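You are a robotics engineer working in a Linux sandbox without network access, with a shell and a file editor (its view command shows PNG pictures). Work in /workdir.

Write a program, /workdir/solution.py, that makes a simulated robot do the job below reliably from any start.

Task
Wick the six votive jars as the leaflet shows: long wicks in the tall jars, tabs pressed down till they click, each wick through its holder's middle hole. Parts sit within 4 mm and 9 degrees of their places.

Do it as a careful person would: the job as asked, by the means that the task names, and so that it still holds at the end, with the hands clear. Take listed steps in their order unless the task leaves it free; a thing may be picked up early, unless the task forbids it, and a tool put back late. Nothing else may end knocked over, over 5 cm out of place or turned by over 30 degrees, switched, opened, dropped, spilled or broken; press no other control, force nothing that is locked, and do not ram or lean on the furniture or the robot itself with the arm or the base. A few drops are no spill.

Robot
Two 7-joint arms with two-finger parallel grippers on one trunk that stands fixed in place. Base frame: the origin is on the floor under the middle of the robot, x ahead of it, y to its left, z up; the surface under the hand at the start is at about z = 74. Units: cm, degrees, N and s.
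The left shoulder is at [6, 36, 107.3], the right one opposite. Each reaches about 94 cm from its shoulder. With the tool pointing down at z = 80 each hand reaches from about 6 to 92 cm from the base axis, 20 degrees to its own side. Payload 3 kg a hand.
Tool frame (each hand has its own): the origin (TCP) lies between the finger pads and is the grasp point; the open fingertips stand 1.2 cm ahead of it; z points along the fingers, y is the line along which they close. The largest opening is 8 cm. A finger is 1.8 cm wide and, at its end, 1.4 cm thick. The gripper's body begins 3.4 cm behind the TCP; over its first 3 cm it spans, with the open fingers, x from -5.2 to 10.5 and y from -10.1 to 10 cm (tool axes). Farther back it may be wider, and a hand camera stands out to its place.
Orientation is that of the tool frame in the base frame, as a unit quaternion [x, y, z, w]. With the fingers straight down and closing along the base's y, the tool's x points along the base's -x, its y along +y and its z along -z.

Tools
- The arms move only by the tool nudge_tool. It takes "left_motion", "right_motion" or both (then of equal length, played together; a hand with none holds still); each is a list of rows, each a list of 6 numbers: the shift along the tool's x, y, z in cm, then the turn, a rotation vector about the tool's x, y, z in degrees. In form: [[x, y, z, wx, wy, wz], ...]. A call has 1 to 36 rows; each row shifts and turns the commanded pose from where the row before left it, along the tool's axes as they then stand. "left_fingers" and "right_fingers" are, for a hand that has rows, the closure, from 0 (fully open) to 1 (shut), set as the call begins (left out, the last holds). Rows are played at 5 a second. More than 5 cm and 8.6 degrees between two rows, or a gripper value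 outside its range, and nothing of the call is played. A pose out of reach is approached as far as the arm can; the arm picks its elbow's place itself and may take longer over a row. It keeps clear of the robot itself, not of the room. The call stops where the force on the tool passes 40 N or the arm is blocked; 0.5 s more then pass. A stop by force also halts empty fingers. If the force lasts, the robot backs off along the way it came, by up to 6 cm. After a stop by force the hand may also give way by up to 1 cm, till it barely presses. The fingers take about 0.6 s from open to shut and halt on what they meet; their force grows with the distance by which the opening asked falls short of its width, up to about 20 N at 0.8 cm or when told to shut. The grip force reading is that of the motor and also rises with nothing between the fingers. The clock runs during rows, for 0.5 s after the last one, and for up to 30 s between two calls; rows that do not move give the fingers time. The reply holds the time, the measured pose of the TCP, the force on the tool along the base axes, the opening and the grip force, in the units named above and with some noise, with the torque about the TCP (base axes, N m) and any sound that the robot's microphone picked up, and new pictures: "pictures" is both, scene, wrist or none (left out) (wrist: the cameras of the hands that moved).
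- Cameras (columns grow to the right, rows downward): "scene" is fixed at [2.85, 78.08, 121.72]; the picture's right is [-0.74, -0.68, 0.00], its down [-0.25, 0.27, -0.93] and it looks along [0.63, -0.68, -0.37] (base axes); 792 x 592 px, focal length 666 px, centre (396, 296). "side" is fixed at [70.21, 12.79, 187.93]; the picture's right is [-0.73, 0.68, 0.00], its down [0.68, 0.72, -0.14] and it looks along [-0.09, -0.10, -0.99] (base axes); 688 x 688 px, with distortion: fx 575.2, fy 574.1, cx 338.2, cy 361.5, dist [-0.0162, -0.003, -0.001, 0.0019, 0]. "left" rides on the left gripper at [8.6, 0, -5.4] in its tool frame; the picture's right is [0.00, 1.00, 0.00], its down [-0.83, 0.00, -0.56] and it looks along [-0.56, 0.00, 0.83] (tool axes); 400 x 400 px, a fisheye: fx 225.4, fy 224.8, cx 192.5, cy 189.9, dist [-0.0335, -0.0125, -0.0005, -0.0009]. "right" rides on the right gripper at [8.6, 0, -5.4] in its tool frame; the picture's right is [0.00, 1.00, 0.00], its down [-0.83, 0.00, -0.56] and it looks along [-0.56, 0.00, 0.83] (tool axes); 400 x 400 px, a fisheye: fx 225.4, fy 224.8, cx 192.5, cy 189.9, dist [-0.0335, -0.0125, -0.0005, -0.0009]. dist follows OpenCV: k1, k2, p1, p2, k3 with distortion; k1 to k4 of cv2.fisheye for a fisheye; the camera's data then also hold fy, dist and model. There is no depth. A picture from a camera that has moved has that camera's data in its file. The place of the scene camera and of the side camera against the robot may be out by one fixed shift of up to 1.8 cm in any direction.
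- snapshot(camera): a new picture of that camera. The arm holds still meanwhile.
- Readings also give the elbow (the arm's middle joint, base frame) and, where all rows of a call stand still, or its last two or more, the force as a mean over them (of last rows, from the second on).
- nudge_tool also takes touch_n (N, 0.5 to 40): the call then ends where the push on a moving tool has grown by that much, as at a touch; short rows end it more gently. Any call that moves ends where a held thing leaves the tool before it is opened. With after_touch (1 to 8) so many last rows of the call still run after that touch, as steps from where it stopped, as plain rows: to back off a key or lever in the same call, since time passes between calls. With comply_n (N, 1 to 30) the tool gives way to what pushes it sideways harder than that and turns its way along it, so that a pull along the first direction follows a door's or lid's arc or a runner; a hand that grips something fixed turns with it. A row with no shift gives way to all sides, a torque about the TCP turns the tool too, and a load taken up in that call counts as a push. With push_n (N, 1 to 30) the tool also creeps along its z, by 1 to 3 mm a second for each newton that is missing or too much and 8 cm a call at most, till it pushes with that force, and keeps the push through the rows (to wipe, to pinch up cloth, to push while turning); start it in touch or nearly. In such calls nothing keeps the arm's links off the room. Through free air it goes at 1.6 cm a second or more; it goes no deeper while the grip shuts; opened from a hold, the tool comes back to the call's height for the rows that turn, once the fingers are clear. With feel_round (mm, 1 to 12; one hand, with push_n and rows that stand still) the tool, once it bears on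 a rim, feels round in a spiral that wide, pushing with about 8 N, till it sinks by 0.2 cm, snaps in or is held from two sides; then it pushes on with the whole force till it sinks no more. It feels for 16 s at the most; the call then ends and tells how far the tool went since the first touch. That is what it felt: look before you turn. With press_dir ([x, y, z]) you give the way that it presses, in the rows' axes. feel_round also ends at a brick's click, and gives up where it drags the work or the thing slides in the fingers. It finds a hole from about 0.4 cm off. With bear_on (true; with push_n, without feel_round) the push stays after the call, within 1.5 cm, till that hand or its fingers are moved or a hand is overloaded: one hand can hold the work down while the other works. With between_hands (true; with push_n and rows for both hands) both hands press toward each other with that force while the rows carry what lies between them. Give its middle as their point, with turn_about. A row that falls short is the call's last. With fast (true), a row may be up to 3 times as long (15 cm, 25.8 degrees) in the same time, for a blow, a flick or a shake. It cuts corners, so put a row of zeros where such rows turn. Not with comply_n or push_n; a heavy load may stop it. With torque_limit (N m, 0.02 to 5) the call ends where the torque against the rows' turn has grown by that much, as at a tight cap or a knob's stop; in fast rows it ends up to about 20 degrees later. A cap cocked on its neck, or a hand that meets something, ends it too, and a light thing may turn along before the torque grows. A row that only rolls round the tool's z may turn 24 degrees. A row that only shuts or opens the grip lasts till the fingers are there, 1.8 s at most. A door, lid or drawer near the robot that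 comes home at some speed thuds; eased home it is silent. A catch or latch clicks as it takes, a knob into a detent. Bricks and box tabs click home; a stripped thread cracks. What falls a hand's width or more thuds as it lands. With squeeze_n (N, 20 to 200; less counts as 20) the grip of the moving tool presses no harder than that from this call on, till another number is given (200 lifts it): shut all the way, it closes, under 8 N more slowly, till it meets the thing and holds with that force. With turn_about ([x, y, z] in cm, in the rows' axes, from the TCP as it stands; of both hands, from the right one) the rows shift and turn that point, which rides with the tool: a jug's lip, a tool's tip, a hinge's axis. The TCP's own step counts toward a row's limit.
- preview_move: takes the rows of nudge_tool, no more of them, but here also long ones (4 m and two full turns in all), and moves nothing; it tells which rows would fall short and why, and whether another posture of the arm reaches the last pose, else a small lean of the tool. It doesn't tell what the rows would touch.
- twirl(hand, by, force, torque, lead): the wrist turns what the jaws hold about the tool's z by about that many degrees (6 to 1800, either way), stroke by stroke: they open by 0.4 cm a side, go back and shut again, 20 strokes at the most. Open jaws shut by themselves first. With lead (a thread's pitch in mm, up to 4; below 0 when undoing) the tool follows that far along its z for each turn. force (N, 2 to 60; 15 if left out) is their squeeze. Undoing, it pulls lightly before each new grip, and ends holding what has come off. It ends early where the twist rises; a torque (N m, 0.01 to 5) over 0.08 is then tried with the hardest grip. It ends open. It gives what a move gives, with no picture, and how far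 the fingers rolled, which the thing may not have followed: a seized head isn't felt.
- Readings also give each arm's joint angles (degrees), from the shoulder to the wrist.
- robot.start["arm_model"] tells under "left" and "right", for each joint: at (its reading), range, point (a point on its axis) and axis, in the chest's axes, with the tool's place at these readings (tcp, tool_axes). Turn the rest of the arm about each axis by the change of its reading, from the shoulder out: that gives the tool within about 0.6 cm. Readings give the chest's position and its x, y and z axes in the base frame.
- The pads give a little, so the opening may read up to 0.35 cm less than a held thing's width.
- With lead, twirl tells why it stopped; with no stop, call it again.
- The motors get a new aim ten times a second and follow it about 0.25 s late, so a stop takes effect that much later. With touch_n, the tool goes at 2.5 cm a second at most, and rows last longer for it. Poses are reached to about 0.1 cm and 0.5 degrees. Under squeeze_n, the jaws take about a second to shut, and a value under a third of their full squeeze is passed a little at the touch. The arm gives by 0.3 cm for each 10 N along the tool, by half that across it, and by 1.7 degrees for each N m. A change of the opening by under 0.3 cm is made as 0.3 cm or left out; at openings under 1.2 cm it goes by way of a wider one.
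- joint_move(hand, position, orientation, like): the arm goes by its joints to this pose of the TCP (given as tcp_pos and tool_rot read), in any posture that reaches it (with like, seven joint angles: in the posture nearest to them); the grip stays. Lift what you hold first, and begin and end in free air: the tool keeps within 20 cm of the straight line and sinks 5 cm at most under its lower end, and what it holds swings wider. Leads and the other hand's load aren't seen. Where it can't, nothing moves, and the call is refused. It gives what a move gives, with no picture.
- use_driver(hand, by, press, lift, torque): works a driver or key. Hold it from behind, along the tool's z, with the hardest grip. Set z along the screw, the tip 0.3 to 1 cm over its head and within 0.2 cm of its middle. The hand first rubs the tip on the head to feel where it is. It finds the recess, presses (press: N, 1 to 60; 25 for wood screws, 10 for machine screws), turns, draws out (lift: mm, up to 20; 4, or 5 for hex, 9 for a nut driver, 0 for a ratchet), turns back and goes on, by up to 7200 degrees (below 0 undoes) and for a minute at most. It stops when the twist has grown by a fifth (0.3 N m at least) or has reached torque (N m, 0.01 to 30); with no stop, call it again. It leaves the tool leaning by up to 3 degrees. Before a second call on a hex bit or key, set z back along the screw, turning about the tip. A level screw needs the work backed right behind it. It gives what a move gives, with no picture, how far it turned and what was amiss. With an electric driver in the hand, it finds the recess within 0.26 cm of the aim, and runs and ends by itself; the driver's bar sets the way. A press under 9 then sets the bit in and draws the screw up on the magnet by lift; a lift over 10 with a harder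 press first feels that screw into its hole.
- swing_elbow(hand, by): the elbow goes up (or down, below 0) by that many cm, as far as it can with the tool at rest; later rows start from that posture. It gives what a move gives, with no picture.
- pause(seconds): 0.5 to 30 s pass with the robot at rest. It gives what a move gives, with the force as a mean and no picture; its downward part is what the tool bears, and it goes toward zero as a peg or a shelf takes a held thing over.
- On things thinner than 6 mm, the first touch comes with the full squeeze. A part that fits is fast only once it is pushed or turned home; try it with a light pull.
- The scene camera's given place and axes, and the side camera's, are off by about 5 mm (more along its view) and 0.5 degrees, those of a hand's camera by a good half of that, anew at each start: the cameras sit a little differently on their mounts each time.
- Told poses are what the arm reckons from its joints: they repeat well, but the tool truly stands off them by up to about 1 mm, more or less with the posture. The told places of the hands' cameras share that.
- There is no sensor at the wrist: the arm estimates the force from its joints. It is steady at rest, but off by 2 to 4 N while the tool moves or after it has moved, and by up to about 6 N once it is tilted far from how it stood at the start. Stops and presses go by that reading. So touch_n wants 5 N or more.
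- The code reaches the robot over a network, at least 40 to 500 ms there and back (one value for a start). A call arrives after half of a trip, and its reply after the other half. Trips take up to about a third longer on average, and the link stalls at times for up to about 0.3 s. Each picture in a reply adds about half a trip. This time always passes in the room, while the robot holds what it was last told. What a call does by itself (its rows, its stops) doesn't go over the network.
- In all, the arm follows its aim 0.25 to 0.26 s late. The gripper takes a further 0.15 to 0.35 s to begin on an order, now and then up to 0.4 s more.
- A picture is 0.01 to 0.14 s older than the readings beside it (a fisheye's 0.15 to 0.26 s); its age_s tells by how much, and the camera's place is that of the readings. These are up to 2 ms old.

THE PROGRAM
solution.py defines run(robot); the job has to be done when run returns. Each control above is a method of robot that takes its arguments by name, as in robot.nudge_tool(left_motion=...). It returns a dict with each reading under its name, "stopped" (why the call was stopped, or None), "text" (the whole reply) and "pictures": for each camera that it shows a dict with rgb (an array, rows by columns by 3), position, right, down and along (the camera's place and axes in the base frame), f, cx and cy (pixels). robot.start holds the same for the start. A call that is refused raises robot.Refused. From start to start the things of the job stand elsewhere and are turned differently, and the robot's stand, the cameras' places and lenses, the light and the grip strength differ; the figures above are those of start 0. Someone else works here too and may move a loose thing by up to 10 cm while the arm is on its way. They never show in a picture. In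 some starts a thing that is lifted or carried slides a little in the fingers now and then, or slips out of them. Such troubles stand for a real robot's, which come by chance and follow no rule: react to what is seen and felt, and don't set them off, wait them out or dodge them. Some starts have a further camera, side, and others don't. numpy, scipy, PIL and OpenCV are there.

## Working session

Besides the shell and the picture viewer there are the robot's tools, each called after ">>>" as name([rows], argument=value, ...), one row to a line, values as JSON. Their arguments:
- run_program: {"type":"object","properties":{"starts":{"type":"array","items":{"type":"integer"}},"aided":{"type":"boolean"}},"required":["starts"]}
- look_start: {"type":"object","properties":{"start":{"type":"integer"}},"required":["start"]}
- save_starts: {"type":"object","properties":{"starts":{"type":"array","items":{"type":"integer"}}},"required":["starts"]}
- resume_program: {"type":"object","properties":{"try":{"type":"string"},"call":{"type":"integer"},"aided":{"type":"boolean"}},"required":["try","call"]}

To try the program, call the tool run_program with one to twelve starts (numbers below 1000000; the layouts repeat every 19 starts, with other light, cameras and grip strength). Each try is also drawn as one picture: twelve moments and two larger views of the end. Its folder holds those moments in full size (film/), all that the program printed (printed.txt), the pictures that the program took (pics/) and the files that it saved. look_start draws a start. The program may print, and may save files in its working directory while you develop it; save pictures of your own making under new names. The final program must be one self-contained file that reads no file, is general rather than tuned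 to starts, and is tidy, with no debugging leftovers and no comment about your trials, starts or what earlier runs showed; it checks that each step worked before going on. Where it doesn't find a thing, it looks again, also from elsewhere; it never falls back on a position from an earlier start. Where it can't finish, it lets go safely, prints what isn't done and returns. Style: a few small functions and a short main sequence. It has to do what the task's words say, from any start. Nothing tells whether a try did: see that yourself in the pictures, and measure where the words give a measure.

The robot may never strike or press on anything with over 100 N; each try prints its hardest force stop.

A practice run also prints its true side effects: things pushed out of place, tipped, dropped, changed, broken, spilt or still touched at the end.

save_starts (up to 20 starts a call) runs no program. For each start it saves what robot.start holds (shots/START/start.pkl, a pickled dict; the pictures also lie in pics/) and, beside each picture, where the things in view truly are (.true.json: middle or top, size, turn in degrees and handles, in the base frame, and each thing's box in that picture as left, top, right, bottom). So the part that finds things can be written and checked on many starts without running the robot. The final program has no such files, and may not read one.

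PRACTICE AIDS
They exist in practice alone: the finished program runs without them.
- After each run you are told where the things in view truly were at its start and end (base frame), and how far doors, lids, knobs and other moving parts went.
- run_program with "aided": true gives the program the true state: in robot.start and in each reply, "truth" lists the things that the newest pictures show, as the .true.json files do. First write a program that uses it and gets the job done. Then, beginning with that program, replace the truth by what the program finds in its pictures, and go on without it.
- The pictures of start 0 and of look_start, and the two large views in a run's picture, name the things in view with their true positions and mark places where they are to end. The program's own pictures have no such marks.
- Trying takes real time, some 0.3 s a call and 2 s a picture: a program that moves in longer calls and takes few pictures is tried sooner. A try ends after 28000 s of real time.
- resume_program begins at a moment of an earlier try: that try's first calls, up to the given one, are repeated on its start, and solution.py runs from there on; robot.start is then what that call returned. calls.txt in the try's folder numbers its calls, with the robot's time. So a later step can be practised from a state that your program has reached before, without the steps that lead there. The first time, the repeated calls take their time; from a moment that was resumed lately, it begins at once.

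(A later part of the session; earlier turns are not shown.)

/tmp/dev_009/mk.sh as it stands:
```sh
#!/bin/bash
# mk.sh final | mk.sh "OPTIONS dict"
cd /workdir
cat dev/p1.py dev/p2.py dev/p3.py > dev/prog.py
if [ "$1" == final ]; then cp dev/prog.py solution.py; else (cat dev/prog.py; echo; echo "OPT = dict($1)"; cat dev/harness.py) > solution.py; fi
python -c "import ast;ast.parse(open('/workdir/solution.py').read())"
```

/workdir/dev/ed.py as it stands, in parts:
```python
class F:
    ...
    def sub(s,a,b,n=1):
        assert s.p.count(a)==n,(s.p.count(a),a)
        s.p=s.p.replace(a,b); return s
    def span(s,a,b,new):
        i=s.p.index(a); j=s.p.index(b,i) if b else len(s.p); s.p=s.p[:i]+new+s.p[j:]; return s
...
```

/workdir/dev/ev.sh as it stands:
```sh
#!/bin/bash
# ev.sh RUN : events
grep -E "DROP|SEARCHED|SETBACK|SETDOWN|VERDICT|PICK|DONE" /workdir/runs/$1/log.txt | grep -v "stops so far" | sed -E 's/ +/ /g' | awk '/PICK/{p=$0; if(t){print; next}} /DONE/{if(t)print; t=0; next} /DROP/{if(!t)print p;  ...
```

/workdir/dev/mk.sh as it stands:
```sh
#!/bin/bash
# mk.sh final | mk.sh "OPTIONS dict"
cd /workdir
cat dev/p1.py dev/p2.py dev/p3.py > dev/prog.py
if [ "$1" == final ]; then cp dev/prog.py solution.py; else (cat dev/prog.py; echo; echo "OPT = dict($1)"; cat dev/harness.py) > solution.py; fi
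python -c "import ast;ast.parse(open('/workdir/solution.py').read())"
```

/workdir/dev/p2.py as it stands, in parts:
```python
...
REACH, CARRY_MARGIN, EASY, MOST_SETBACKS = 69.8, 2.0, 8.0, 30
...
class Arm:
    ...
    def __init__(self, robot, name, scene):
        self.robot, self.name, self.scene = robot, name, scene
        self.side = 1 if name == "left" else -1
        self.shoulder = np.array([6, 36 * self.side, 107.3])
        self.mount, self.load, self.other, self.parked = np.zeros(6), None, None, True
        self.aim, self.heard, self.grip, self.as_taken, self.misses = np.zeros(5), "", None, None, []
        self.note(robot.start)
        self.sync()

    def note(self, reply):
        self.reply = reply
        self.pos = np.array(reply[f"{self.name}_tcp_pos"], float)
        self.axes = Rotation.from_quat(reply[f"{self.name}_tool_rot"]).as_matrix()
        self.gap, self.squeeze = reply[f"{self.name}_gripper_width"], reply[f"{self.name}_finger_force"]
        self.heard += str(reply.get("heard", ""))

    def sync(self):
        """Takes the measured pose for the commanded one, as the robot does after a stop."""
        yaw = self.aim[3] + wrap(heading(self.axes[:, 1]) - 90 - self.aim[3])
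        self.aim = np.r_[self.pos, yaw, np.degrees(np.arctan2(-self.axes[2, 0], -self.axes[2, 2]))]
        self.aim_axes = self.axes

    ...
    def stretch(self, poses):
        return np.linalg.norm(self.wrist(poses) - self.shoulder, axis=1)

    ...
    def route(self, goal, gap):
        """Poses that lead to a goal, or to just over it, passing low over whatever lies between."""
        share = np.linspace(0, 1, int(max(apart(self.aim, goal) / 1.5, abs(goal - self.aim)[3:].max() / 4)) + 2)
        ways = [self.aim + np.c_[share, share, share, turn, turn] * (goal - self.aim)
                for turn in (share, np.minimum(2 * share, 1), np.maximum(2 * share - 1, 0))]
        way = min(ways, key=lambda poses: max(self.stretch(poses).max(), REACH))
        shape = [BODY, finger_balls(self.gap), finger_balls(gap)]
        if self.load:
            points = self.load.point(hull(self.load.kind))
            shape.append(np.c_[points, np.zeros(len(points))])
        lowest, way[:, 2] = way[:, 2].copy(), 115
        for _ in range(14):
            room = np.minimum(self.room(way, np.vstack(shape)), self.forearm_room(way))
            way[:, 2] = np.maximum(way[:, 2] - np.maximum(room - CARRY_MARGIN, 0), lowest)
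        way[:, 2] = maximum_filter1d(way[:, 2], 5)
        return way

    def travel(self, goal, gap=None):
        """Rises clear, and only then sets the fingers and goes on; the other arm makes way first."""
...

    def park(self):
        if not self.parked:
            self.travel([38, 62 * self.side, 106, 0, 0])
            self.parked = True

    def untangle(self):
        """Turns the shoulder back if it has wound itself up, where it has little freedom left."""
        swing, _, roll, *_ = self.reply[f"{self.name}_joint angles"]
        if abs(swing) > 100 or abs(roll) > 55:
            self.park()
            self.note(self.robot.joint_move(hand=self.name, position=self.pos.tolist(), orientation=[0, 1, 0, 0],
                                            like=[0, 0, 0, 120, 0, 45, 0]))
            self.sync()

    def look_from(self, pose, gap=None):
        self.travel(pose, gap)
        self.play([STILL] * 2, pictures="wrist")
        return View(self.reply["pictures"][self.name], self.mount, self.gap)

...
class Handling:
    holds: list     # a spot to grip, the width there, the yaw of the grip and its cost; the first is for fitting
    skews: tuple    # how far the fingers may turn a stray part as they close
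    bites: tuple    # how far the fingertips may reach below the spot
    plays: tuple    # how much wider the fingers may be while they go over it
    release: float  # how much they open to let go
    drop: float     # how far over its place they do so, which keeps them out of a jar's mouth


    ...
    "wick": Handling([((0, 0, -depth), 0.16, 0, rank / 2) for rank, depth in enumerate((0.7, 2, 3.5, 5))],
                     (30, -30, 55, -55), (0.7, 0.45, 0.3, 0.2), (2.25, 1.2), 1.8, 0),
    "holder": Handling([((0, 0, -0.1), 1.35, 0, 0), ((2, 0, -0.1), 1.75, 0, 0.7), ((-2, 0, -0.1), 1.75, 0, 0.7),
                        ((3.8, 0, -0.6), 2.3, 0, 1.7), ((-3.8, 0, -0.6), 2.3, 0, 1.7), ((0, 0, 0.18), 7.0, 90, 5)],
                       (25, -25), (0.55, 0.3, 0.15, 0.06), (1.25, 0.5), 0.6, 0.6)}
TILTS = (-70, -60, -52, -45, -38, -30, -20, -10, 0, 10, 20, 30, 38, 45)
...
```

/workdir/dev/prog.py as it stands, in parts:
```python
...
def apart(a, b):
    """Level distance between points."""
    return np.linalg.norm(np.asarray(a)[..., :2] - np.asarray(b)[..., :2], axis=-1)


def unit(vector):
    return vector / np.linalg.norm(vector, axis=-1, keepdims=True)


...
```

```bash
cd /workdir/dev; python - <<'E'
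from ed import F
with F('p2.py') as f:
    f.sub("(0.55, 0.3, 0.15, 0.06), (1.25, 0.5), 0.6, 0.6)}","(0.55, 0.3, 0.15, 0.06), (1.25, 0.5), 0.45, 0.9)}")
    f.sub("(2.25, 1.2), 1.8, 0),","(2.25, 1.2), 1.5, 0),")
    f.sub('''    release: float  # how much they open to let go
    drop: float     # how far over its place they do so, which keeps them out of a jar's mouth
''','''    release: float  # how much they open to let go; wider, they could wedge in a jar's mouth and lift it
    drop: float     # how far over its place they do so, which keeps them over the jar's rim
''')
    f.sub('''        """Poses that lead to a goal, or to just over it, passing low over whatever lies between."""
        share = np.linspace(0, 1, int(max(apart(self.aim, goal) / 1.5, abs(goal - self.aim)[3:].max() / 4)) + 2)
        ways = [self.aim + np.c_[share, share, share, turn, turn] * (goal - self.aim)
                for turn in (share, np.minimum(2 * share, 1), np.maximum(2 * share - 1, 0))]
        way = min(ways, key=lambda poses: max(self.stretch(poses).max(), REACH))
''','''        """Poses that lead to a goal, or to just over it, within reach and low over whatever lies between."""
        count = int(max(apart(self.aim, goal) / 1.5, abs(goal - self.aim)[3:].max() / 4)) + 2
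        way = np.linspace(self.aim, goal, count)
        excess = np.maximum(self.stretch(way) - max(REACH, *self.stretch(way[[0, -1]])), 0)
        way[:, :2] += excess[:, None] * unit(self.shoulder[:2] - way[:, :2])
''')
    f.span('''    def park(self):''','''    def look_from(''','''    def park(self):
        if not self.parked:
            self.travel(self.home)
            self.parked = True

    def untangle(self):
        """Goes back to an easy posture if the shoulder has wound itself up or the elbow has locked."""
        swing, _, roll, bend, *_ = self.reply[f"{self.name}_joint angles"]
        if abs(swing) > 100 or abs(roll) > 55 or bend < 30:
            with suppress(Miss):
                self.park()
            self.note(self.robot.joint_move(hand=self.name, position=self.home[:3].tolist(), orientation=[0, 1, 0, 0],
                                            like=[0, 0, 0, 120, 0, 45, 0]))
            self.sync()

''')
    f.sub('''        self.shoulder = np.array([6, 36 * self.side, 107.3])
''','''        self.shoulder, self.home = np.array([6, 36 * self.side, 107.3]), np.array([38, 62 * self.side, 106, 0, 0.0])
''')
E
cat ed.py; grep -n "def park" -A20 p2.py; sed -n 25,40p fake.py
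```

```text
class F:
    def __init__(s,name): s.n='/workdir/dev/'+name; s.p=open(s.n).read()
    def sub(s,a,b,n=1):
        assert s.p.count(a)==n,(s.p.count(a),a)
        s.p=s.p.replace(a,b); return s
    def span(s,a,b,new):
        i=s.p.index(a); j=s.p.index(b,i) if b else len(s.p); s.p=s.p[:i]+new+s.p[j:]; return s
    def __enter__(s): return s
    def __exit__(s,t,*a):
        if t is None: open(s.n,'w').write(s.p)
415:    def park(self):
416-        if not self.parked:
417-            self.travel(self.home)
418-            self.parked = True
419-
420-    def untangle(self):
421-        """Goes back to an easy posture if the shoulder has wound itself up or the elbow has locked."""
422-        swing, _, roll, bend, *_ = self.reply[f"{self.name}_joint angles"]
423-        if abs(swing) > 100 or abs(roll) > 55 or bend < 30:
424-            with suppress(Miss):
425-                self.park()
426-            self.note(self.robot.joint_move(hand=self.name, position=self.home[:3].tolist(), orientation=[0, 1, 0, 0],
427-                                            like=[0, 0, 0, 120, 0, 45, 0]))
428-            self.sync()
429-
430-    def look_from(self, pose, gap=None):
431-        self.travel(pose, gap)
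432-        self.play([STILL] * 2, pictures="wrist")
433-        return View(self.reply["pictures"][self.name], self.mount, self.gap)
434-
435-    def viewpoint(self, target, yaw, tilt, reach):
        n=[n for n in s.pos if n+'_motion' in k][0]; s.calls+=1; s.rows+=len(k[n+'_motion'])
        for r in k[n+'_motion']: assert np.linalg.norm(r[:3])<=5 and np.linalg.norm(r[3:])<=8.6,r
        s.pos[n],s.ax[n],short=s.run(n,k[n+'_motion'])
        if short: s.warn.append((n,short))
        if n+'_fingers' in k: s.gap[n]=8*(1-k[n+'_fingers']) or s.width
        d={'stopped':None,'text':'','heard':'snap','pictures':{'left':None,'right':None}}
        for m in s.pos: d.update({m+'_tcp_pos':s.pos[m],m+'_tool_rot':R.from_matrix(s.ax[m]).as_quat(),m+'_gripper_width':s.gap[m],m+'_joint angles':[0]*7})
        return d
def truth(s):
    T={}
    for f in glob.glob(f'/workdir/shots/{s}/pics/*.true.json'):
        for t in json.load(open(f))['things']: T[(t['name'],tuple(t['centre']))]=t
    return list(T.values())
def build(s):
    T=truth(s); sc=P.Scene(); g=lambda n:[t for t in T if n in t['name']]
    b=g('board')[0]; board=P.Thing('board',P.at_height(b['centre'],76.2),P.turned(b['yaw']))
```

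```bash
cd /workdir; sed -i "s/m+'_joint angles':\[0\]\*7})/m+'_joint angles':[0,0,0,90,0,0,0],m+'_finger_force':30})/" dev/fake.py; dev/mk.sh "calls=800,wall=2400"; timeout 500 python dev/fake.py 18 14 13 9 2>&1 | tail -12 | cut -c1-200
```

```text
18 left 0 25s L15/10>-15 L15/38>-30 L-15>-15 L-15>-15 L-30>-15 L-30>-15 L-30/10>-15 L-30/10>-15 L3>-87 L3>-87 L3>-87 L3>-87 R3>93 L3/10>-87 
14 left 0 29s L-30/10>-30 R30>45 L-30/10>-30 R30>60 R15>45 L-30/20>-15 L-17>-91 L-17>-91 L-17>-91 L-17>-91 L-17>-91 L73[0.18] DOWN[66.  0.]l0t0 R45>89 
13 left 0 30s L15/10>-15 L30/10>-45 R15>45 R30/20>45 L-30/38>-30 R15/10>45 R15 DOWN[72.  4.]l0t0 L-30>-15 R15 DOWN[72.  4.]l0t0 L-30>-15 L12>-84 L12>-84 L12>-84 L12>-84 L12/10>-84 R12>96 
9 left 0 28s L-30>-30 L-30>-15 L-30>-15 R30>60 L-30/20>0 R15/20>60 L27>-73 L27>-73 R27>107 L27>-73 R27>107 R27>107 
```

>>> run_program(starts=[49,56,64,65,66,67,68,69,70,71,72,73], aided=true)

```text
start 49: the program ran to its end; ended at 939 s after 427 calls; force stops 0; side effects: none; picture: runs/016_start49/film.png
truly, at the start (base frame, cm): pouring board middle [58.9, 19.7, 75.1], turned -94.0 degrees; tall votive jar middle [47.2, 43.8, 77.9], turned 159.0 degrees; small wick holder middle [51.1, -1.7, 76.5], turned -3.0 degrees; tall votive jar middle [78.7, 53.1, 77.9], turned -56.0 degrees; small wick holder middle [50.9, -6.0, 76.5], turned -3.0 degrees; tall votive jar middle [49.2, 66.6, 77.9], turned -46.0 degrees; small wick holder middle [50.6, -10.3, 76.5], turned -3.0 degrees; short votive jar middle [73.1, 63.2, 76.7], turned 21.0 degrees; small wick holder middle [50.3, -14.6, 76.5], turned -3.0 degrees; short votive jar middle [61.6, 68.1, 76.7], turned -123.0 degrees; small wick holder middle [50.1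, -18.9, 76.5], turned -3.0 degrees; short votive jar middle [55.5, 53.5, 76.7], turned 32.0 degrees; small wick holder middle [49.8, -23.2, 76.5], turned -3.0 degrees; long wick middle [70.5, -6.8, 79.7], turned 79.0 degrees; long wick middle [69.7, -10.7, 79.7], turned 79.0 degrees; long wick middle [68.9, -14.7, 79.7], turned 79.0 degrees
truly, at the end (base frame, cm): pouring board middle [58.9, 19.7, 75.1], turned -94.0 degrees; tall votive jar middle [63.1, 9.5, 78.9], turned 115.0 degrees; small wick holder middle [53.1, 10.1, 80.1], turned -4.0 degrees; tall votive jar middle [63.8, 19.4, 78.9], turned -87.0 degrees; small wick holder middle [64.6, 29.4, 82.5], turned -4.0 degrees; tall votive jar middle [64.6, 29.4, 78.9], turned -76.0 degrees; small wick holder middle [54.6, 30.0, 80.1], turned -5.0 degrees; short votive jar middle [53.8, 20.0, 77.7], turned -4.0 degrees; small wick holder middle [63.7, 19.4, 82.5], turned -5.0 degrees; short votive jar middle [54.7, 30.1, 77.7], turned -151.0 degrees; small wick holder middle [53.8, 20.1, 80.1], turned -5.0 degrees; short votive jar middle [53.1, 10.1, 77.7], turned -14.0 degrees; small wick holder middle [63.1, 9.4, 82.5], turned -5.0 degrees; long wick middle [64.6, 29.4, 80.5], turned 98.0 degrees; long wick middle [63.8, 19.4, 80.5], turned 93.0 degrees; long wick middle [63.1, 9.5, 80.5], turned 95.0 degrees
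SB a part slipped out of the 
SB a short jar isn't where it
SB a part slipped out of the 
All six jars are wicked.
VERDICT 0 bad; calls 427 clock 939

start 56: the program ran to its end; ended at 681 s after 368 calls; force stops 0; side effects: none; picture: runs/016_start56/film.png
truly, at the start (base frame, cm): pouring board middle [62.8, 26.5, 75.1], turned -177.0 degrees; tall votive jar middle [80.4, 59.2, 77.9], turned 132.0 degrees; small wick holder middle [60.7, 8.6, 76.5], turned 3.0 degrees; tall votive jar middle [67.2, 81.2, 77.9], turned -167.0 degrees; small wick holder middle [60.9, 4.3, 76.5], turned 3.0 degrees; tall votive jar middle [87.4, 68.5, 77.9], turned -2.0 degrees; small wick holder middle [61.1, 0.0, 76.5], turned 3.0 degrees; short votive jar middle [69.9, 50.7, 76.7], turned -6.0 degrees; small wick holder middle [61.3, -4.3, 76.5], turned 3.0 degrees; short votive jar middle [51.4, 67.1, 76.7], turned -20.0 degrees; small wick holder middle [61.5, -8.6, 76.5], turned 3.0 degrees; short votive jar middle [52.2, 51.2, 76.7], turned -72.0 degrees; small wick holder middle [61.8, -12.9, 76.5], turned 3.0 degrees; long wick middle [75.6, 9.9, 79.7], turned 80.0 degrees; long wick middle [74.9, 5.9, 79.7], turned 80.0 degrees; long wick middle [74.3, 2.0, 79.7], turned 80.0 degrees
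truly, at the end (base frame, cm): pouring board middle [62.8, 26.5, 75.1], turned -177.0 degrees; tall votive jar middle [53.0, 21.0, 78.9], turned 102.0 degrees; small wick holder middle [62.9, 21.5, 82.5], turned -88.0 degrees; tall votive jar middle [62.9, 21.5, 78.9], turned 150.0 degrees; small wick holder middle [72.4, 31.8, 80.1], turned -88.0 degrees; tall votive jar middle [73.0, 21.9, 78.9], turned -47.0 degrees; small wick holder middle [52.5, 30.9, 80.1], turned -88.0 degrees; short votive jar middle [62.4, 31.5, 77.7], turned -65.0 degrees; small wick holder middle [62.4, 31.4, 80.1], turned -87.0 degrees; short votive jar middle [72.5, 31.9, 77.7], turned -5.0 degrees; small wick holder middle [73.0, 21.8, 82.5], turned -87.0 degrees; short votive jar middle [52.5, 31.0, 77.7], turned -131.0 degrees; small wick holder middle [53.0, 20.9, 82.5], turned 93.0 degrees; long wick middle [53.0, 21.0, 80.5], turned 101.0 degrees; long wick middle [62.9, 21.5, 80.5], turned 84.0 degrees; long wick middle [73.0, 21.9, 80.5], turned 95.0 degrees
All six jars are wicked.
VERDICT 0 bad; calls 368 clock 680

start 64: the program ran to its end; ended at 706 s after 374 calls; force stops 0; side effects: none; picture: runs/016_start64/film.png
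truly, at the start (base frame, cm): pouring board middle [58.7, 11.8, 75.1], turned -12.0 degrees; tall votive jar middle [44.4, 47.9, 77.9], turned -49.0 degrees; small wick holder middle [47.9, -8.5, 76.5], turned 26.0 degrees; tall votive jar middle [84.0, 36.8, 77.9], turned -16.0 degrees; small wick holder middle [49.8, -12.4, 76.5], turned 26.0 degrees; tall votive jar middle [67.8, 47.3, 77.9], turned -8.0 degrees; small wick holder middle [51.6, -16.3, 76.5], turned 26.0 degrees; short votive jar middle [60.0, 33.6, 76.7], turned -27.0 degrees; small wick holder middle [53.5, -20.2, 76.5], turned 26.0 degrees; short votive jar middle [42.9, 60.9, 76.7], turned -8.0 degrees; small wick holder middle [55.3, -24.0, 76.5], turned 26.0 degrees; short votive jar middle [55.8, 48.1, 76.7], turned -102.0 degrees; small wick holder middle [57.2, -27.9, 76.5], turned 26.0 degrees; long wick middle [72.7, -9.4, 79.7], turned 78.0 degrees; long wick middle [71.8, -13.3, 79.7], turned 78.0 degrees; long wick middle [71.0, -17.2, 79.7], turned 78.0 degrees
truly, at the end (base frame, cm): pouring board middle [58.7, 11.8, 75.1], turned -12.0 degrees; tall votive jar middle [57.7, 6.8, 78.9], turned -94.0 degrees; small wick holder middle [49.9, 18.5, 80.1], turned 78.0 degrees; tall votive jar middle [47.9, 8.9, 78.9], turned -30.0 degrees; small wick holder middle [69.5, 14.5, 80.1], turned 78.0 degrees; tall votive jar middle [67.4, 4.7, 78.9], turned -54.0 degrees; small wick holder middle [59.6, 16.6, 80.1], turned 78.0 degrees; short votive jar middle [69.5, 14.5, 77.7], turned 6.0 degrees; small wick holder middle [47.9, 8.8, 82.5], turned 78.0 degrees; short votive jar middle [50.0, 18.6, 77.7], turned -11.0 degrees; small wick holder middle [67.3, 4.7, 82.5], turned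 78.0 degrees; short votive jar middle [59.7, 16.6, 77.7], turned -87.0 degrees; small wick holder middle [57.7, 6.7, 82.5], turned 78.0 degrees; long wick middle [47.9, 8.9, 80.5], turned 103.0 degrees; long wick middle [57.7, 6.8, 80.5], turned 96.0 degrees; long wick middle [67.4, 4.7, 80.5], turned 99.0 degrees
All six jars are wicked.
VERDICT 0 bad; calls 374 clock 706

start 65: the program ran to its end; ended at 648 s after 360 calls; force stops 0; side effects: none; picture: runs/016_start65/film.png
truly, at the start (base frame, cm): pouring board middle [55.7, 21.4, 75.1], turned -92.0 degrees; tall votive jar middle [39.0, 18.5, 77.9], turned -20.0 degrees; small wick holder middle [47.3, 1.4, 76.5], turned -13.0 degrees; tall votive jar middle [56.9, 45.9, 77.9], turned 111.0 degrees; small wick holder middle [46.3, -2.7, 76.5], turned -13.0 degrees; tall votive jar middle [73.5, 61.7, 77.9], turned -52.0 degrees; small wick holder middle [45.3, -6.9, 76.5], turned -13.0 degrees; short votive jar middle [50.9, 57.8, 76.7], turned 65.0 degrees; small wick holder middle [44.3, -11.1, 76.5], turned -13.0 degrees; short votive jar middle [40.7, 42.5, 76.7], turned 48.0 degrees; small wick holder middle [43.3, -15.3, 76.5], turned -13.0 degrees; short votive jar middle [40.3, 58.1, 76.7], turned 174.0 degrees; small wick holder middle [42.3, -19.5, 76.5], turned -13.0 degrees; long wick middle [64.2, -6.9, 79.7], turned 76.0 degrees; long wick middle [63.3, -10.8, 79.7], turned 76.0 degrees; long wick middle [62.3, -14.7, 79.7], turned 76.0 degrees
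truly, at the end (base frame, cm): pouring board middle [55.7, 21.4, 75.1], turned -92.0 degrees; tall votive jar middle [60.2, 11.2, 78.9], turned -20.0 degrees; small wick holder middle [50.4, 11.5, 80.1], turned -3.0 degrees; tall votive jar middle [60.6, 21.2, 78.9], turned 82.0 degrees; small wick holder middle [60.8, 31.2, 82.5], turned -2.0 degrees; tall votive jar middle [60.9, 31.2, 78.9], turned -67.0 degrees; small wick holder middle [51.0, 31.5, 80.1], turned -2.0 degrees; short votive jar middle [50.7, 21.5, 77.7], turned 20.0 degrees; small wick holder middle [60.5, 21.2, 82.5], turned -3.0 degrees; short votive jar middle [50.2, 11.6, 77.7], turned 3.0 degrees; small wick holder middle [50.7, 21.6, 80.1], turned -3.0 degrees; short votive jar middle [51.1, 31.6, 77.7], turned 144.0 degrees; small wick holder middle [60.2, 11.3, 82.5], turned -2.0 degrees; long wick middle [60.9, 31.2, 80.5], turned 108.0 degrees; long wick middle [60.6, 21.2, 80.5], turned 94.0 degrees; long wick middle [60.2, 11.2, 80.5], turned 88.0 degrees
All six jars are wicked.
VERDICT 0 bad; calls 360 clock 648

start 66: the program ran to its end; ended at 856 s after 387 calls; force stops 0; side effects: none; picture: runs/016_start66/film.png
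truly, at the start (base frame, cm): pouring board middle [57.8, 23.4, 75.1], turned -163.0 degrees; tall votive jar middle [42.7, 43.8, 77.9], turned 176.0 degrees; small wick holder middle [48.7, -2.0, 76.5], turned 27.0 degrees; tall votive jar middle [72.9, 46.4, 77.9], turned 102.0 degrees; small wick holder middle [50.7, -5.8, 76.5], turned 27.0 degrees; tall votive jar middle [53.4, 50.2, 77.9], turned 25.0 degrees; small wick holder middle [52.6, -9.7, 76.5], turned 27.0 degrees; short votive jar middle [45.0, 52.2, 76.7], turned -87.0 degrees; small wick holder middle [54.6, -13.5, 76.5], turned 27.0 degrees; short votive jar middle [46.5, 64.4, 76.7], turned -47.0 degrees; small wick holder middle [56.5, -17.3, 76.5], turned 27.0 degrees; short votive jar middle [67.8, 75.5, 76.7], turned -142.0 degrees; small wick holder middle [58.5, -21.2, 76.5], turned 27.0 degrees; long wick middle [68.7, 4.2, 79.7], turned 107.0 degrees; long wick middle [69.9, 0.4, 79.7], turned 107.0 degrees; long wick middle [71.0, -3.5, 79.7], turned 107.0 degrees
truly, at the end (base frame, cm): pouring board middle [57.8, 23.4, 75.1], turned -163.0 degrees; tall votive jar middle [49.5, 15.8, 78.9], turned 129.0 degrees; small wick holder middle [65.8, 30.9, 80.1], turned -73.0 degrees; tall votive jar middle [59.2, 18.5, 78.9], turned 89.0 degrees; small wick holder middle [56.2, 28.2, 80.1], turned -72.0 degrees; tall votive jar middle [68.7, 21.4, 78.9], turned -5.0 degrees; small wick holder middle [46.8, 25.1, 80.1], turned 107.0 degrees; short votive jar middle [46.7, 25.2, 77.7], turned -132.0 degrees; small wick holder middle [68.7, 21.3, 82.5], turned -73.0 degrees; short votive jar middle [56.3, 28.1, 77.7], turned -122.0 degrees; small wick holder middle [59.1, 18.5,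 82.5], turned 107.0 degrees; short votive jar middle [65.8, 31.0, 77.7], turned 158.0 degrees; small wick holder middle [49.5, 15.7, 82.5], turned 107.0 degrees; long wick middle [49.5, 15.8, 80.5], turned 108.0 degrees; long wick middle [68.7, 21.4, 80.5], turned 154.0 degrees; long wick middle [59.2, 18.5, 80.5], turned 127.0 degrees
All six jars are wicked.
VERDICT 0 bad; calls 387 clock 856

start 67: the program ran to its end; ended at 714 s after 385 calls; force stops 0; side effects: none; picture: runs/016_start67/film.png
truly, at the start (base frame, cm): pouring board middle [61.9, 16.6, 75.1], turned -3.0 degrees; tall votive jar middle [72.9, 33.0, 77.9], turned -151.0 degrees; small wick holder middle [62.2, -5.2, 76.5], turned -20.0 degrees; tall votive jar middle [75.8, 58.4, 77.9], turned -64.0 degrees; small wick holder middle [60.8, -9.3, 76.5], turned -20.0 degrees; tall votive jar middle [78.2, 70.2, 77.9], turned -129.0 degrees; small wick holder middle [59.3, -13.3, 76.5], turned -20.0 degrees; short votive jar middle [53.3, 38.9, 76.7], turned 21.0 degrees; small wick holder middle [57.8, -17.3, 76.5], turned -20.0 degrees; short votive jar middle [62.1, 54.7, 76.7], turned 42.0 degrees; small wick holder middle [56.3, -21.4, 76.5], turned -20.0 degrees; short votive jar middle [52.5, 67.6, 76.7], turned 143.0 degrees; small wick holder middle [54.9, -25.4, 76.5], turned -20.0 degrees; long wick middle [78.6, -4.0, 79.7], turned 87.0 degrees; long wick middle [78.3, -8.0, 79.7], turned 87.0 degrees; long wick middle [78.1, -12.0, 79.7], turned 87.0 degrees
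truly, at the end (base frame, cm): pouring board middle [61.9, 16.6, 75.1], turned -3.0 degrees; tall votive jar middle [51.5, 12.1, 78.9], turned 178.0 degrees; small wick holder middle [72.2, 21.0, 80.1], turned -93.0 degrees; tall votive jar middle [71.5, 11.1, 78.9], turned -94.0 degrees; small wick holder middle [52.2, 22.1, 80.1], turned -93.0 degrees; tall votive jar middle [61.6, 11.6, 78.9], turned -174.0 degrees; small wick holder middle [62.1, 21.5, 80.1], turned -93.0 degrees; short votive jar middle [52.1, 22.1, 77.7], turned -25.0 degrees; small wick holder middle [71.6, 11.1, 82.5], turned -93.0 degrees; short votive jar middle [72.3, 21.1, 77.7], turned -18.0 degrees; small wick holder middle [51.6, 12.1, 82.5], turned 87.0 degrees; short votive jar middle [62.1, 21.7, 77.7], turned 68.0 degrees; small wick holder middle [61.5, 11.5, 82.5], turned 87.0 degrees; long wick middle [61.6, 11.6, 80.5], turned 108.0 degrees; long wick middle [71.5, 11.1, 80.5], turned 94.0 degrees; long wick middle [51.5, 12.1, 80.5], turned 116.0 degrees
All six jars are wicked.
VERDICT 0 bad; calls 385 clock 714

start 68: the program ran to its end; ended at 780 s after 382 calls; force stops 0; side effects: none; picture: runs/016_start68/film.png
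truly, at the start (base frame, cm): pouring board middle [58.9, 19.7, 75.1], turned -94.0 degrees; tall votive jar middle [47.2, 43.8, 77.9], turned 159.0 degrees; small wick holder middle [51.1, -1.7, 76.5], turned -3.0 degrees; tall votive jar middle [78.7, 53.1, 77.9], turned -56.0 degrees; small wick holder middle [50.9, -6.0, 76.5], turned -3.0 degrees; tall votive jar middle [49.2, 66.6, 77.9], turned -46.0 degrees; small wick holder middle [50.6, -10.3, 76.5], turned -3.0 degrees; short votive jar middle [73.1, 63.2, 76.7], turned 21.0 degrees; small wick holder middle [50.3, -14.6, 76.5], turned -3.0 degrees; short votive jar middle [61.6, 68.1, 76.7], turned -123.0 degrees; small wick holder middle [50.1, -18.9, 76.5], turned -3.0 degrees; short votive jar middle [55.5, 53.5, 76.7], turned 32.0 degrees; small wick holder middle [49.8, -23.2, 76.5], turned -3.0 degrees; long wick middle [70.5, -6.8, 79.7], turned 79.0 degrees; long wick middle [69.7, -10.7, 79.7], turned 79.0 degrees; long wick middle [68.9, -14.7, 79.7], turned 79.0 degrees
truly, at the end (base frame, cm): pouring board middle [58.9, 19.7, 75.1], turned -94.0 degrees; tall votive jar middle [63.1, 9.2, 78.9], turned 129.0 degrees; small wick holder middle [53.1, 9.9, 80.1], turned -4.0 degrees; tall votive jar middle [63.8, 19.3, 78.9], turned -86.0 degrees; small wick holder middle [64.5, 29.3, 82.5], turned -4.0 degrees; tall votive jar middle [64.6, 29.2, 78.9], turned -76.0 degrees; small wick holder middle [54.7, 29.9, 80.1], turned -4.0 degrees; short votive jar middle [53.9, 20.0, 77.7], turned -7.0 degrees; small wick holder middle [63.9, 19.2, 82.5], turned -4.0 degrees; short votive jar middle [54.6, 30.0, 77.7], turned -154.0 degrees; small wick holder middle [53.9, 20.0, 80.1],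 turned -4.0 degrees; short votive jar middle [53.1, 10.1, 77.7], turned -13.0 degrees; small wick holder middle [63.1, 9.2, 82.5], turned -3.0 degrees; long wick middle [64.6, 29.2, 80.5], turned 114.0 degrees; long wick middle [63.8, 19.3, 80.5], turned 97.0 degrees; long wick middle [63.1, 9.2, 80.5], turned 94.0 degrees
SB a tall jar isn't where it 
All six jars are wicked.
VERDICT 0 bad; calls 382 clock 780

start 69: the program ran to its end; ended at 720 s after 364 calls; force stops 0; side effects: none; picture: runs/016_start69/film.png
truly, at the start (base frame, cm): pouring board middle [62.9, 26.0, 75.1], turned 5.0 degrees; tall votive jar middle [74.6, 44.4, 77.9], turned 101.0 degrees; small wick holder middle [58.7, 7.2, 76.5], turned -17.0 degrees; tall votive jar middle [65.2, 54.5, 77.9], turned -16.0 degrees; small wick holder middle [57.5, 3.1, 76.5], turned -17.0 degrees; tall votive jar middle [59.1, 67.4, 77.9], turned 1.0 degrees; small wick holder middle [56.2, -1.1, 76.5], turned -17.0 degrees; short votive jar middle [62.4, 75.5, 76.7], turned 76.0 degrees; small wick holder middle [55.0, -5.2, 76.5], turned -17.0 degrees; short votive jar middle [74.8, 66.7, 76.7], turned 72.0 degrees; small wick holder middle [53.7, -9.3, 76.5], turned -17.0 degrees; short votive jar middle [51.7, 77.5, 76.7], turned 41.0 degrees; small wick holder middle [52.5, -13.4, 76.5], turned -17.0 degrees; long wick middle [74.7, 6.0, 79.7], turned 86.0 degrees; long wick middle [74.4, 2.0, 79.7], turned 86.0 degrees; long wick middle [74.1, -2.0, 79.7], turned 86.0 degrees
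truly, at the end (base frame, cm): pouring board middle [62.9, 26.0, 75.1], turned 5.0 degrees; tall votive jar middle [53.3, 20.1, 78.9], turned 86.0 degrees; small wick holder middle [72.3, 32.0, 80.1], turned -84.0 degrees; tall votive jar middle [63.3, 21.1, 78.9], turned -47.0 degrees; small wick holder middle [62.3, 31.0, 80.1], turned -84.0 degrees; tall votive jar middle [73.3, 22.0, 78.9], turned -49.0 degrees; small wick holder middle [52.5, 30.0, 80.1], turned -85.0 degrees; short votive jar middle [62.3, 31.0, 77.7], turned -15.0 degrees; small wick holder middle [73.3, 22.1, 82.5], turned -84.0 degrees; short votive jar middle [52.5, 30.1, 77.7], turned 8.0 degrees; small wick holder middle [63.3, 21.1, 82.5], turned -84.0 degrees; short votive jar middle [72.3, 32.0, 77.7], turned 41.0 degrees; small wick holder middle [53.3, 20.2, 82.5], turned -85.0 degrees; long wick middle [53.3, 20.1, 80.5], turned 93.0 degrees; long wick middle [63.3, 21.1, 80.5], turned 99.0 degrees; long wick middle [73.3, 22.0, 80.5], turned 100.0 degrees
SB a tall jar has moved.
All six jars are wicked.
VERDICT 0 bad; calls 364 clock 720

start 70: the program ran to its end; ended at 871 s after 435 calls; force stops 0; side effects: none; picture: runs/016_start70/film.png
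truly, at the start (base frame, cm): pouring board middle [68.7, 21.6, 75.1], turned 6.0 degrees; tall votive jar middle [67.3, 51.1, 77.9], turned -178.0 degrees; small wick holder middle [59.3, -1.2, 76.5], turned 12.0 degrees; tall votive jar middle [84.1, 51.3, 77.9], turned 91.0 degrees; small wick holder middle [60.2, -5.4, 76.5], turned 12.0 degrees; tall votive jar middle [61.6, 42.3, 77.9], turned 53.0 degrees; small wick holder middle [61.1, -9.6, 76.5], turned 12.0 degrees; short votive jar middle [77.1, 70.7, 76.7], turned -64.0 degrees; small wick holder middle [62.0, -13.8, 76.5], turned 12.0 degrees; short votive jar middle [52.8, 52.4, 76.7], turned 47.0 degrees; small wick holder middle [62.9, -18.0, 76.5], turned 12.0 degrees; short votive jar middle [74.8, 41.4, 76.7], turned 88.0 degrees; small wick holder middle [63.9, -22.2, 76.5], turned 12.0 degrees; long wick middle [77.7, -5.7, 79.7], turned 102.0 degrees; long wick middle [78.6, -9.6, 79.7], turned 102.0 degrees; long wick middle [79.4, -13.5, 79.7], turned 102.0 degrees
truly, at the end (base frame, cm): pouring board middle [68.7, 21.6, 75.1], turned 6.0 degrees; tall votive jar middle [79.2, 17.8, 78.9], turned 151.0 degrees; small wick holder middle [78.0, 27.7, 80.1], turned -83.0 degrees; tall votive jar middle [69.2, 16.6, 78.9], turned 60.0 degrees; small wick holder middle [68.1, 26.7, 80.1], turned -84.0 degrees; tall votive jar middle [59.3, 15.4, 78.9], turned 38.0 degrees; small wick holder middle [58.2, 25.4, 80.1], turned -83.0 degrees; short votive jar middle [68.1, 26.6, 77.7], turned -139.0 degrees; small wick holder middle [79.2, 17.9, 82.5], turned -84.0 degrees; short votive jar middle [78.1, 27.7, 77.7], turned 77.0 degrees; small wick holder middle [69.2, 16.7, 82.5], turned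 -84.0 degrees; short votive jar middle [58.2, 25.5, 77.7], turned 42.0 degrees; small wick holder middle [59.3, 15.3, 82.5], turned 96.0 degrees; long wick middle [69.2, 16.6, 80.5], turned 101.0 degrees; long wick middle [59.3, 15.4, 80.5], turned 130.0 degrees; long wick middle [79.2, 17.8, 80.5], turned 101.0 degrees
SB a tall jar isn't where it 
All six jars are wicked.
VERDICT 0 bad; calls 435 clock 871

start 71: the program ran to its end; ended at 770 s after 401 calls; force stops 0; side effects: none; picture: runs/016_start71/film.png
truly, at the start (base frame, cm): pouring board middle [56.6, 18.2, 75.1], turned 179.0 degrees; tall votive jar middle [47.9, 46.6, 77.9], turned 162.0 degrees; small wick holder middle [53.4, 2.6, 76.5], turned -17.0 degrees; tall votive jar middle [58.1, 61.1, 77.9], turned -30.0 degrees; small wick holder middle [52.2, -1.5, 76.5], turned -17.0 degrees; tall votive jar middle [60.9, 72.3, 77.9], turned -108.0 degrees; small wick holder middle [50.9, -5.6, 76.5], turned -17.0 degrees; short votive jar middle [51.0, 33.1, 76.7], turned 93.0 degrees; small wick holder middle [49.7, -9.7, 76.5], turned -17.0 degrees; short votive jar middle [65.5, 47.1, 76.7], turned 97.0 degrees; small wick holder middle [48.4, -13.8, 76.5], turned -17.0 degrees; short votive jar middle [45.7, 61.5, 76.7], turned 57.0 degrees; small wick holder middle [47.2, -17.9, 76.5], turned -17.0 degrees; long wick middle [77.8, 1.7, 79.7], turned 64.0 degrees; long wick middle [76.0, -1.9, 79.7], turned 64.0 degrees; long wick middle [74.3, -5.5, 79.7], turned 64.0 degrees
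truly, at the end (base frame, cm): pouring board middle [56.6, 18.2, 75.1], turned 179.0 degrees; tall votive jar middle [66.4, 13.2, 78.9], turned 134.0 degrees; small wick holder middle [46.5, 13.4, 82.5], turned -91.0 degrees; tall votive jar middle [46.4, 13.4, 78.9], turned -89.0 degrees; small wick holder middle [66.5, 23.3, 80.1], turned -91.0 degrees; tall votive jar middle [56.5, 13.1, 78.9], turned -155.0 degrees; small wick holder middle [56.6, 23.4, 80.1], turned -91.0 degrees; short votive jar middle [66.6, 23.2, 77.7], turned 47.0 degrees; small wick holder middle [46.6, 23.3, 80.1], turned -91.0 degrees; short votive jar middle [46.6, 23.3, 77.7], turned 34.0 degrees; small wick holder middle [66.4, 13.3, 82.5], turned -91.0 degrees; short votive jar middle [56.6, 23.3, 77.7], turned -18.0 degrees; small wick holder middle [56.4, 13.2, 82.5], turned -91.0 degrees; long wick middle [66.4, 13.2, 80.5], turned 66.0 degrees; long wick middle [46.4, 13.4, 80.5], turned 65.0 degrees; long wick middle [56.5, 13.1, 80.5], turned 74.0 degrees
All six jars are wicked.
VERDICT 0 bad; calls 401 clock 770

start 72: the program ran to its end; ended at 1030 s after 449 calls; force stops 0; side effects: none; picture: runs/016_start72/film.png
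truly, at the start (base frame, cm): pouring board middle [69.4, 16.7, 75.1], turned -91.0 degrees; tall votive jar middle [61.0, 62.1, 77.9], turned 120.0 degrees; small wick holder middle [62.7, -10.7, 76.5], turned 0.0 degrees; tall votive jar middle [79.6, 68.6, 77.9], turned 141.0 degrees; small wick holder middle [62.6, -15.0, 76.5], turned 0.0 degrees; tall votive jar middle [69.6, 58.1, 77.9], turned -175.0 degrees; small wick holder middle [62.6, -19.3, 76.5], turned 0.0 degrees; short votive jar middle [75.8, 48.7, 76.7], turned 48.0 degrees; small wick holder middle [62.6, -23.6, 76.5], turned 0.0 degrees; short votive jar middle [57.7, 44.6, 76.7], turned -122.0 degrees; small wick holder middle [62.6, -27.9, 76.5], turned 0.0 degrees; short votive jar middle [57.0, 53.2, 76.7], turned -178.0 degrees; small wick holder middle [62.5, -32.2, 76.5], turned 0.0 degrees; long wick middle [71.6, -5.8, 79.7], turned 93.0 degrees; long wick middle [71.8, -9.8, 79.7], turned 93.0 degrees; long wick middle [72.1, -13.8, 79.7], turned 93.0 degrees
truly, at the end (base frame, cm): pouring board middle [69.4, 16.7, 75.1], turned -91.0 degrees; tall votive jar middle [74.4, 16.7, 78.9], turned 63.0 degrees; small wick holder middle [74.4, 26.8, 82.5], turned -2.0 degrees; tall votive jar middle [74.5, 26.7, 78.9], turned 111.0 degrees; small wick holder middle [64.5, 26.8, 80.1], turned -1.0 degrees; tall votive jar middle [74.1, 6.6, 78.9], turned 155.0 degrees; small wick holder middle [64.3, 16.8, 80.1], turned -2.0 degrees; short votive jar middle [64.4, 16.7, 77.7], turned 19.0 degrees; small wick holder middle [74.4, 16.8, 82.5], turned -2.0 degrees; short votive jar middle [64.2, 6.7, 77.7], turned 178.0 degrees; small wick holder middle [74.0, 6.7, 82.5], turned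 -2.0 degrees; short votive jar middle [64.5, 26.8, 77.7], turned 167.0 degrees; small wick holder middle [64.1, 6.8, 80.1], turned -2.0 degrees; long wick middle [74.5, 26.7, 80.5], turned 101.0 degrees; long wick middle [74.4, 16.7, 80.5], turned 103.0 degrees; long wick middle [74.1, 6.6, 80.5], turned 102.0 degrees
SB a part slipped out of the 
SB a part slipped out of the 
All six jars are wicked.
VERDICT 0 bad; calls 449 clock 1030

start 73: the program ran to its end; ended at 760 s after 365 calls; force stops 0; side effects: none; picture: runs/016_start73/film.png
truly, at the start (base frame, cm): pouring board middle [48.7, 18.2, 75.1], turned -177.0 degrees; tall votive jar middle [64.8, 59.1, 77.9], turned 178.0 degrees; small wick holder middle [43.0, -2.9, 76.5], turned -9.0 degrees; tall votive jar middle [56.4, 52.6, 77.9], turned 180.0 degrees; small wick holder middle [42.3, -7.2, 76.5], turned -9.0 degrees; tall votive jar middle [58.0, 40.7, 77.9], turned 176.0 degrees; small wick holder middle [41.6, -11.4, 76.5], turned -9.0 degrees; short votive jar middle [38.7, 39.5, 76.7], turned 128.0 degrees; small wick holder middle [40.9, -15.7, 76.5], turned -9.0 degrees; short votive jar middle [35.0, 50.9, 76.7], turned 60.0 degrees; small wick holder middle [40.2, -19.9, 76.5], turned -9.0 degrees; short votive jar middle [48.5, 65.0, 76.7], turned 118.0 degrees; small wick holder middle [39.6, -24.1, 76.5], turned -9.0 degrees; long wick middle [64.5, -5.6, 79.7], turned 82.0 degrees; long wick middle [63.9, -9.6, 79.7], turned 82.0 degrees; long wick middle [63.3, -13.5, 79.7], turned 82.0 degrees
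truly, at the end (base frame, cm): pouring board middle [48.7, 18.2, 75.1], turned -177.0 degrees; tall votive jar middle [48.9, 13.2, 78.9], turned 134.0 degrees; small wick holder middle [58.3, 23.8, 80.1], turned -87.0 degrees; tall votive jar middle [58.9, 13.7, 78.9], turned 149.0 degrees; small wick holder middle [48.4, 23.2, 80.1], turned -87.0 degrees; tall votive jar middle [38.9, 12.8, 78.9], turned 146.0 degrees; small wick holder middle [38.4, 22.7, 80.1], turned 92.0 degrees; short votive jar middle [38.5, 22.6, 77.7], turned 83.0 degrees; small wick holder middle [58.8, 13.9, 82.5], turned 92.0 degrees; short votive jar middle [48.4, 23.1, 77.7], turned -15.0 degrees; small wick holder middle [48.8, 13.3, 82.5], turned 92.0 degrees; short votive jar middle [58.4, 23.7, 77.7], turned 42.0 degrees; small wick holder middle [38.9, 12.8, 82.5], turned 93.0 degrees; long wick middle [38.9, 12.8, 80.5], turned 81.0 degrees; long wick middle [48.9, 13.2, 80.5], turned 81.0 degrees; long wick middle [58.9, 13.7, 80.5], turned 95.0 degrees
All six jars are wicked.
VERDICT 0 bad; calls 365 clock 760
```

```bash
cd /workdir; dev/ev.sh 016_start66 | head; tail -32 runs/016_start66/log.txt | cut -c1-200 | grep -v "^   *<" | head -40; ls runs/016_start66/film
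```

```text
 856.2 #387 VERDICT []
 856.2 #387 PRINT VERDICT 0 bad; calls 387 clock 856
 779.7 #355    lower left 0.04 [ 2.2 -0.3  0.2] <holder [59.13 18.39 83.39] y-73 l0 s0.48 | err [ 0.03 -0.11 -0.01] dy0>
 785.7 #359    shot 69 right [ 59.23  18.42  89.37 106.99   0.03] assemble/fit_all/advance/thread_holder/release
 785.7 #359    confirm <holder [59.2  18.39 82.45] y107 l0 s0.00 | err [ 0.1  -0.11 -0.05] dy0> -> <holder [59.2  18.37 82.45] y107 l0 s0.61 | err [ 0.1  -0.13 -0.05] dy0>
 785.7 #359 DONE thread_holder
 785.7 #360 PICK right <holder [ 58.58 -21.24  76.45] y-153 l0 s0.00 | err [ 0.08 -0.04 -0.05] dy0> (0, 0, -0.1) [ 58.58 -21.24  77.45  27.1    0.  ] gap 2.6 skew 0 cost 0.1
 791.4 #362    shot 70 right [ 58.58 -21.24  82.96  27.1    0.  ] assemble/fit_all/advance/pick
 791.4 #362    confirm <holder [ 58.58 -21.24  76.45] y-153 l0 s0.00 | err [ 0.08 -0.04 -0.05] dy0> -> <holder [ 58.55 -21.26  76.45] y-153 l0 s0.70 | err [ 0.05 -0.06 -0.05] dy0>
 795.7 #365    lower left 0.01 [ 1.4 -0.3  1.2] 
 797.7 #366    got 1.36 <holder [ 58.56 -21.28  76.45] y-153 l0 s0.70 | err [ 0.06 -0.08 -0.05] dy0>
 805.9 #369    shot 71 right [ 46.16  14.78  88.73 107.23   0.  ] assemble/fit_all/advance/thread_holder/looks_from
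 808.7 #371    shot 72 right [ 52.85  16.84  88.73 107.23   0.  ] assemble/fit_all/advance/thread_holder/looks_from
 808.7 #371    load <holder [52.9  16.73 87.73] y-73 l0 s0.70 | err [-0.    0.03 -0.07] dy-0 tilt2> -> <holder [52.85 16.72 87.73] y-73 l0 s0.45 | err [-0.05  0.02 -0.07] dy-0 tilt2>
 808.7 #371    confirm <tall jar [49.51 15.78 78.9 ] y0 l0 s0.42 | err [ 0.01 -0.02  0.  ]> -> <tall jar [49.65 15.61 78.9 ] y0 l0 s0.29 | err [ 0.15 -0.19  0.  ]>
 808.7 #371    confirm <long wick [49.51 15.78 80.45] y0 l0 s0.00 | err [ 0.01 -0.02 -0.05]> -> <long wick [49.57 15.65 80.45] y0 l0 s0.56 | err [ 0.07 -0.15 -0.05]>
 813.6 #374    lower left 0.03 [ 2.  -0.3  0.6] <holder [49.56 15.64 83.38] y-73 l0 s0.45 | err [-0.04 -0.06 -0.02] dy0 tilt2>
 819.4 #378    shot 73 right [ 49.65  15.68  89.36 107.23   0.  ] assemble/fit_all/advance/thread_holder/release
 819.4 #378    confirm <holder [49.61 15.63 82.45] y107 l0 s0.00 | err [ 0.11 -0.07 -0.05] dy0> -> <holder [49.55 15.6  82.45] y108 l0 s0.63 | err [ 0.05 -0.1  -0.05] dy1>
 819.4 #378 DONE thread_holder
 841.1 #383    shot 74 left [ 58.44  22.11  93.26 -58.7  -25.  ] assemble/inspect/measure_board/look_at/looks_from
 848.1 #385    shot 75 left [ 58.95  24.2   92.43  31.3  -25.  ] assemble/inspect/measure_board/look_at/looks_from
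 848.1 #385    confirm <board [57.66 23.41 75.1 ] y17 l0 s0.42 | err [-0.14  0.01  0.  ] dy0> -> <board [57.58 23.26 75.1 ] y16 l0 s0.44 | err [-0.22 -0.14  0.  ] dy-1>
 848.1 #385 board <board [57.58 23.26 75.1 ] y16 l0 s0.44 | err [-0.22 -0.14  0.  ] dy-1>
 848.1 #385    confirm <holder [49.28 15.65 82.45] y106 l0 s0.63 | err [-0.22 -0.05 -0.05] dy-1> -> <holder [49.39 15.53 82.45] y107 l0 s0.76 | err [-0.11 -0.17 -0.05] dy0>
 848.1 #385    confirm <holder [59.   18.19 82.45] y106 l0 s0.61 | err [-0.1  -0.31 -0.05] dy-1> -> <holder [59.06 18.32 82.45] y107 l0 s0.59 | err [-0.04 -0.18 -0.05] dy0>
 848.1 #385    confirm <holder [68.54 20.8  82.45] y106 l0 s0.66 | err [-0.16 -0.5  -0.05] dy-1> -> <holder [68.69 21.16 82.45] y108 l0 s0.45 | err [-0.01 -0.14 -0.05] dy1>
 848.1 #385    confirm <holder [46.84 25.09 80.05] y106 l0 s0.58 | err [ 0.04 -0.01 -0.05] dy-1> -> <holder [46.66 24.96 80.05] y107 l0 s0.74 | err [-0.14 -0.14 -0.05] dy-0>
 848.1 #385    confirm <holder [56.1  27.92 80.05] y106 l0 s0.57 | err [-0.1  -0.28 -0.05] dy-2> -> <holder [56.07 28.04 80.05] y108 l0 s0.65 | err [-0.13 -0.16 -0.05] dy-0>
 848.1 #385    confirm <holder [65.76 30.48 80.05] y105 l0 s0.58 | err [-0.04 -0.42 -0.05] dy-2> -> <holder [65.73 30.74 80.05] y107 l0 s0.27 | err [-0.07 -0.16 -0.05] dy-0>
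 856.2 #387 PRINT All six jars are wicked.
 856.2 #387 VERDICT []
 856.2 #387 PRINT VERDICT 0 bad; calls 387 clock 856
 856.2 #387 real 560 cpu 39
00_0s.png
01_29s.png
02_73s.png
03_111s.png
04_151s.png
05_212s.png
06_261s.png
07_363s.png
08_451s.png
09_561s.png
10_775s.png
11_856s.png
```

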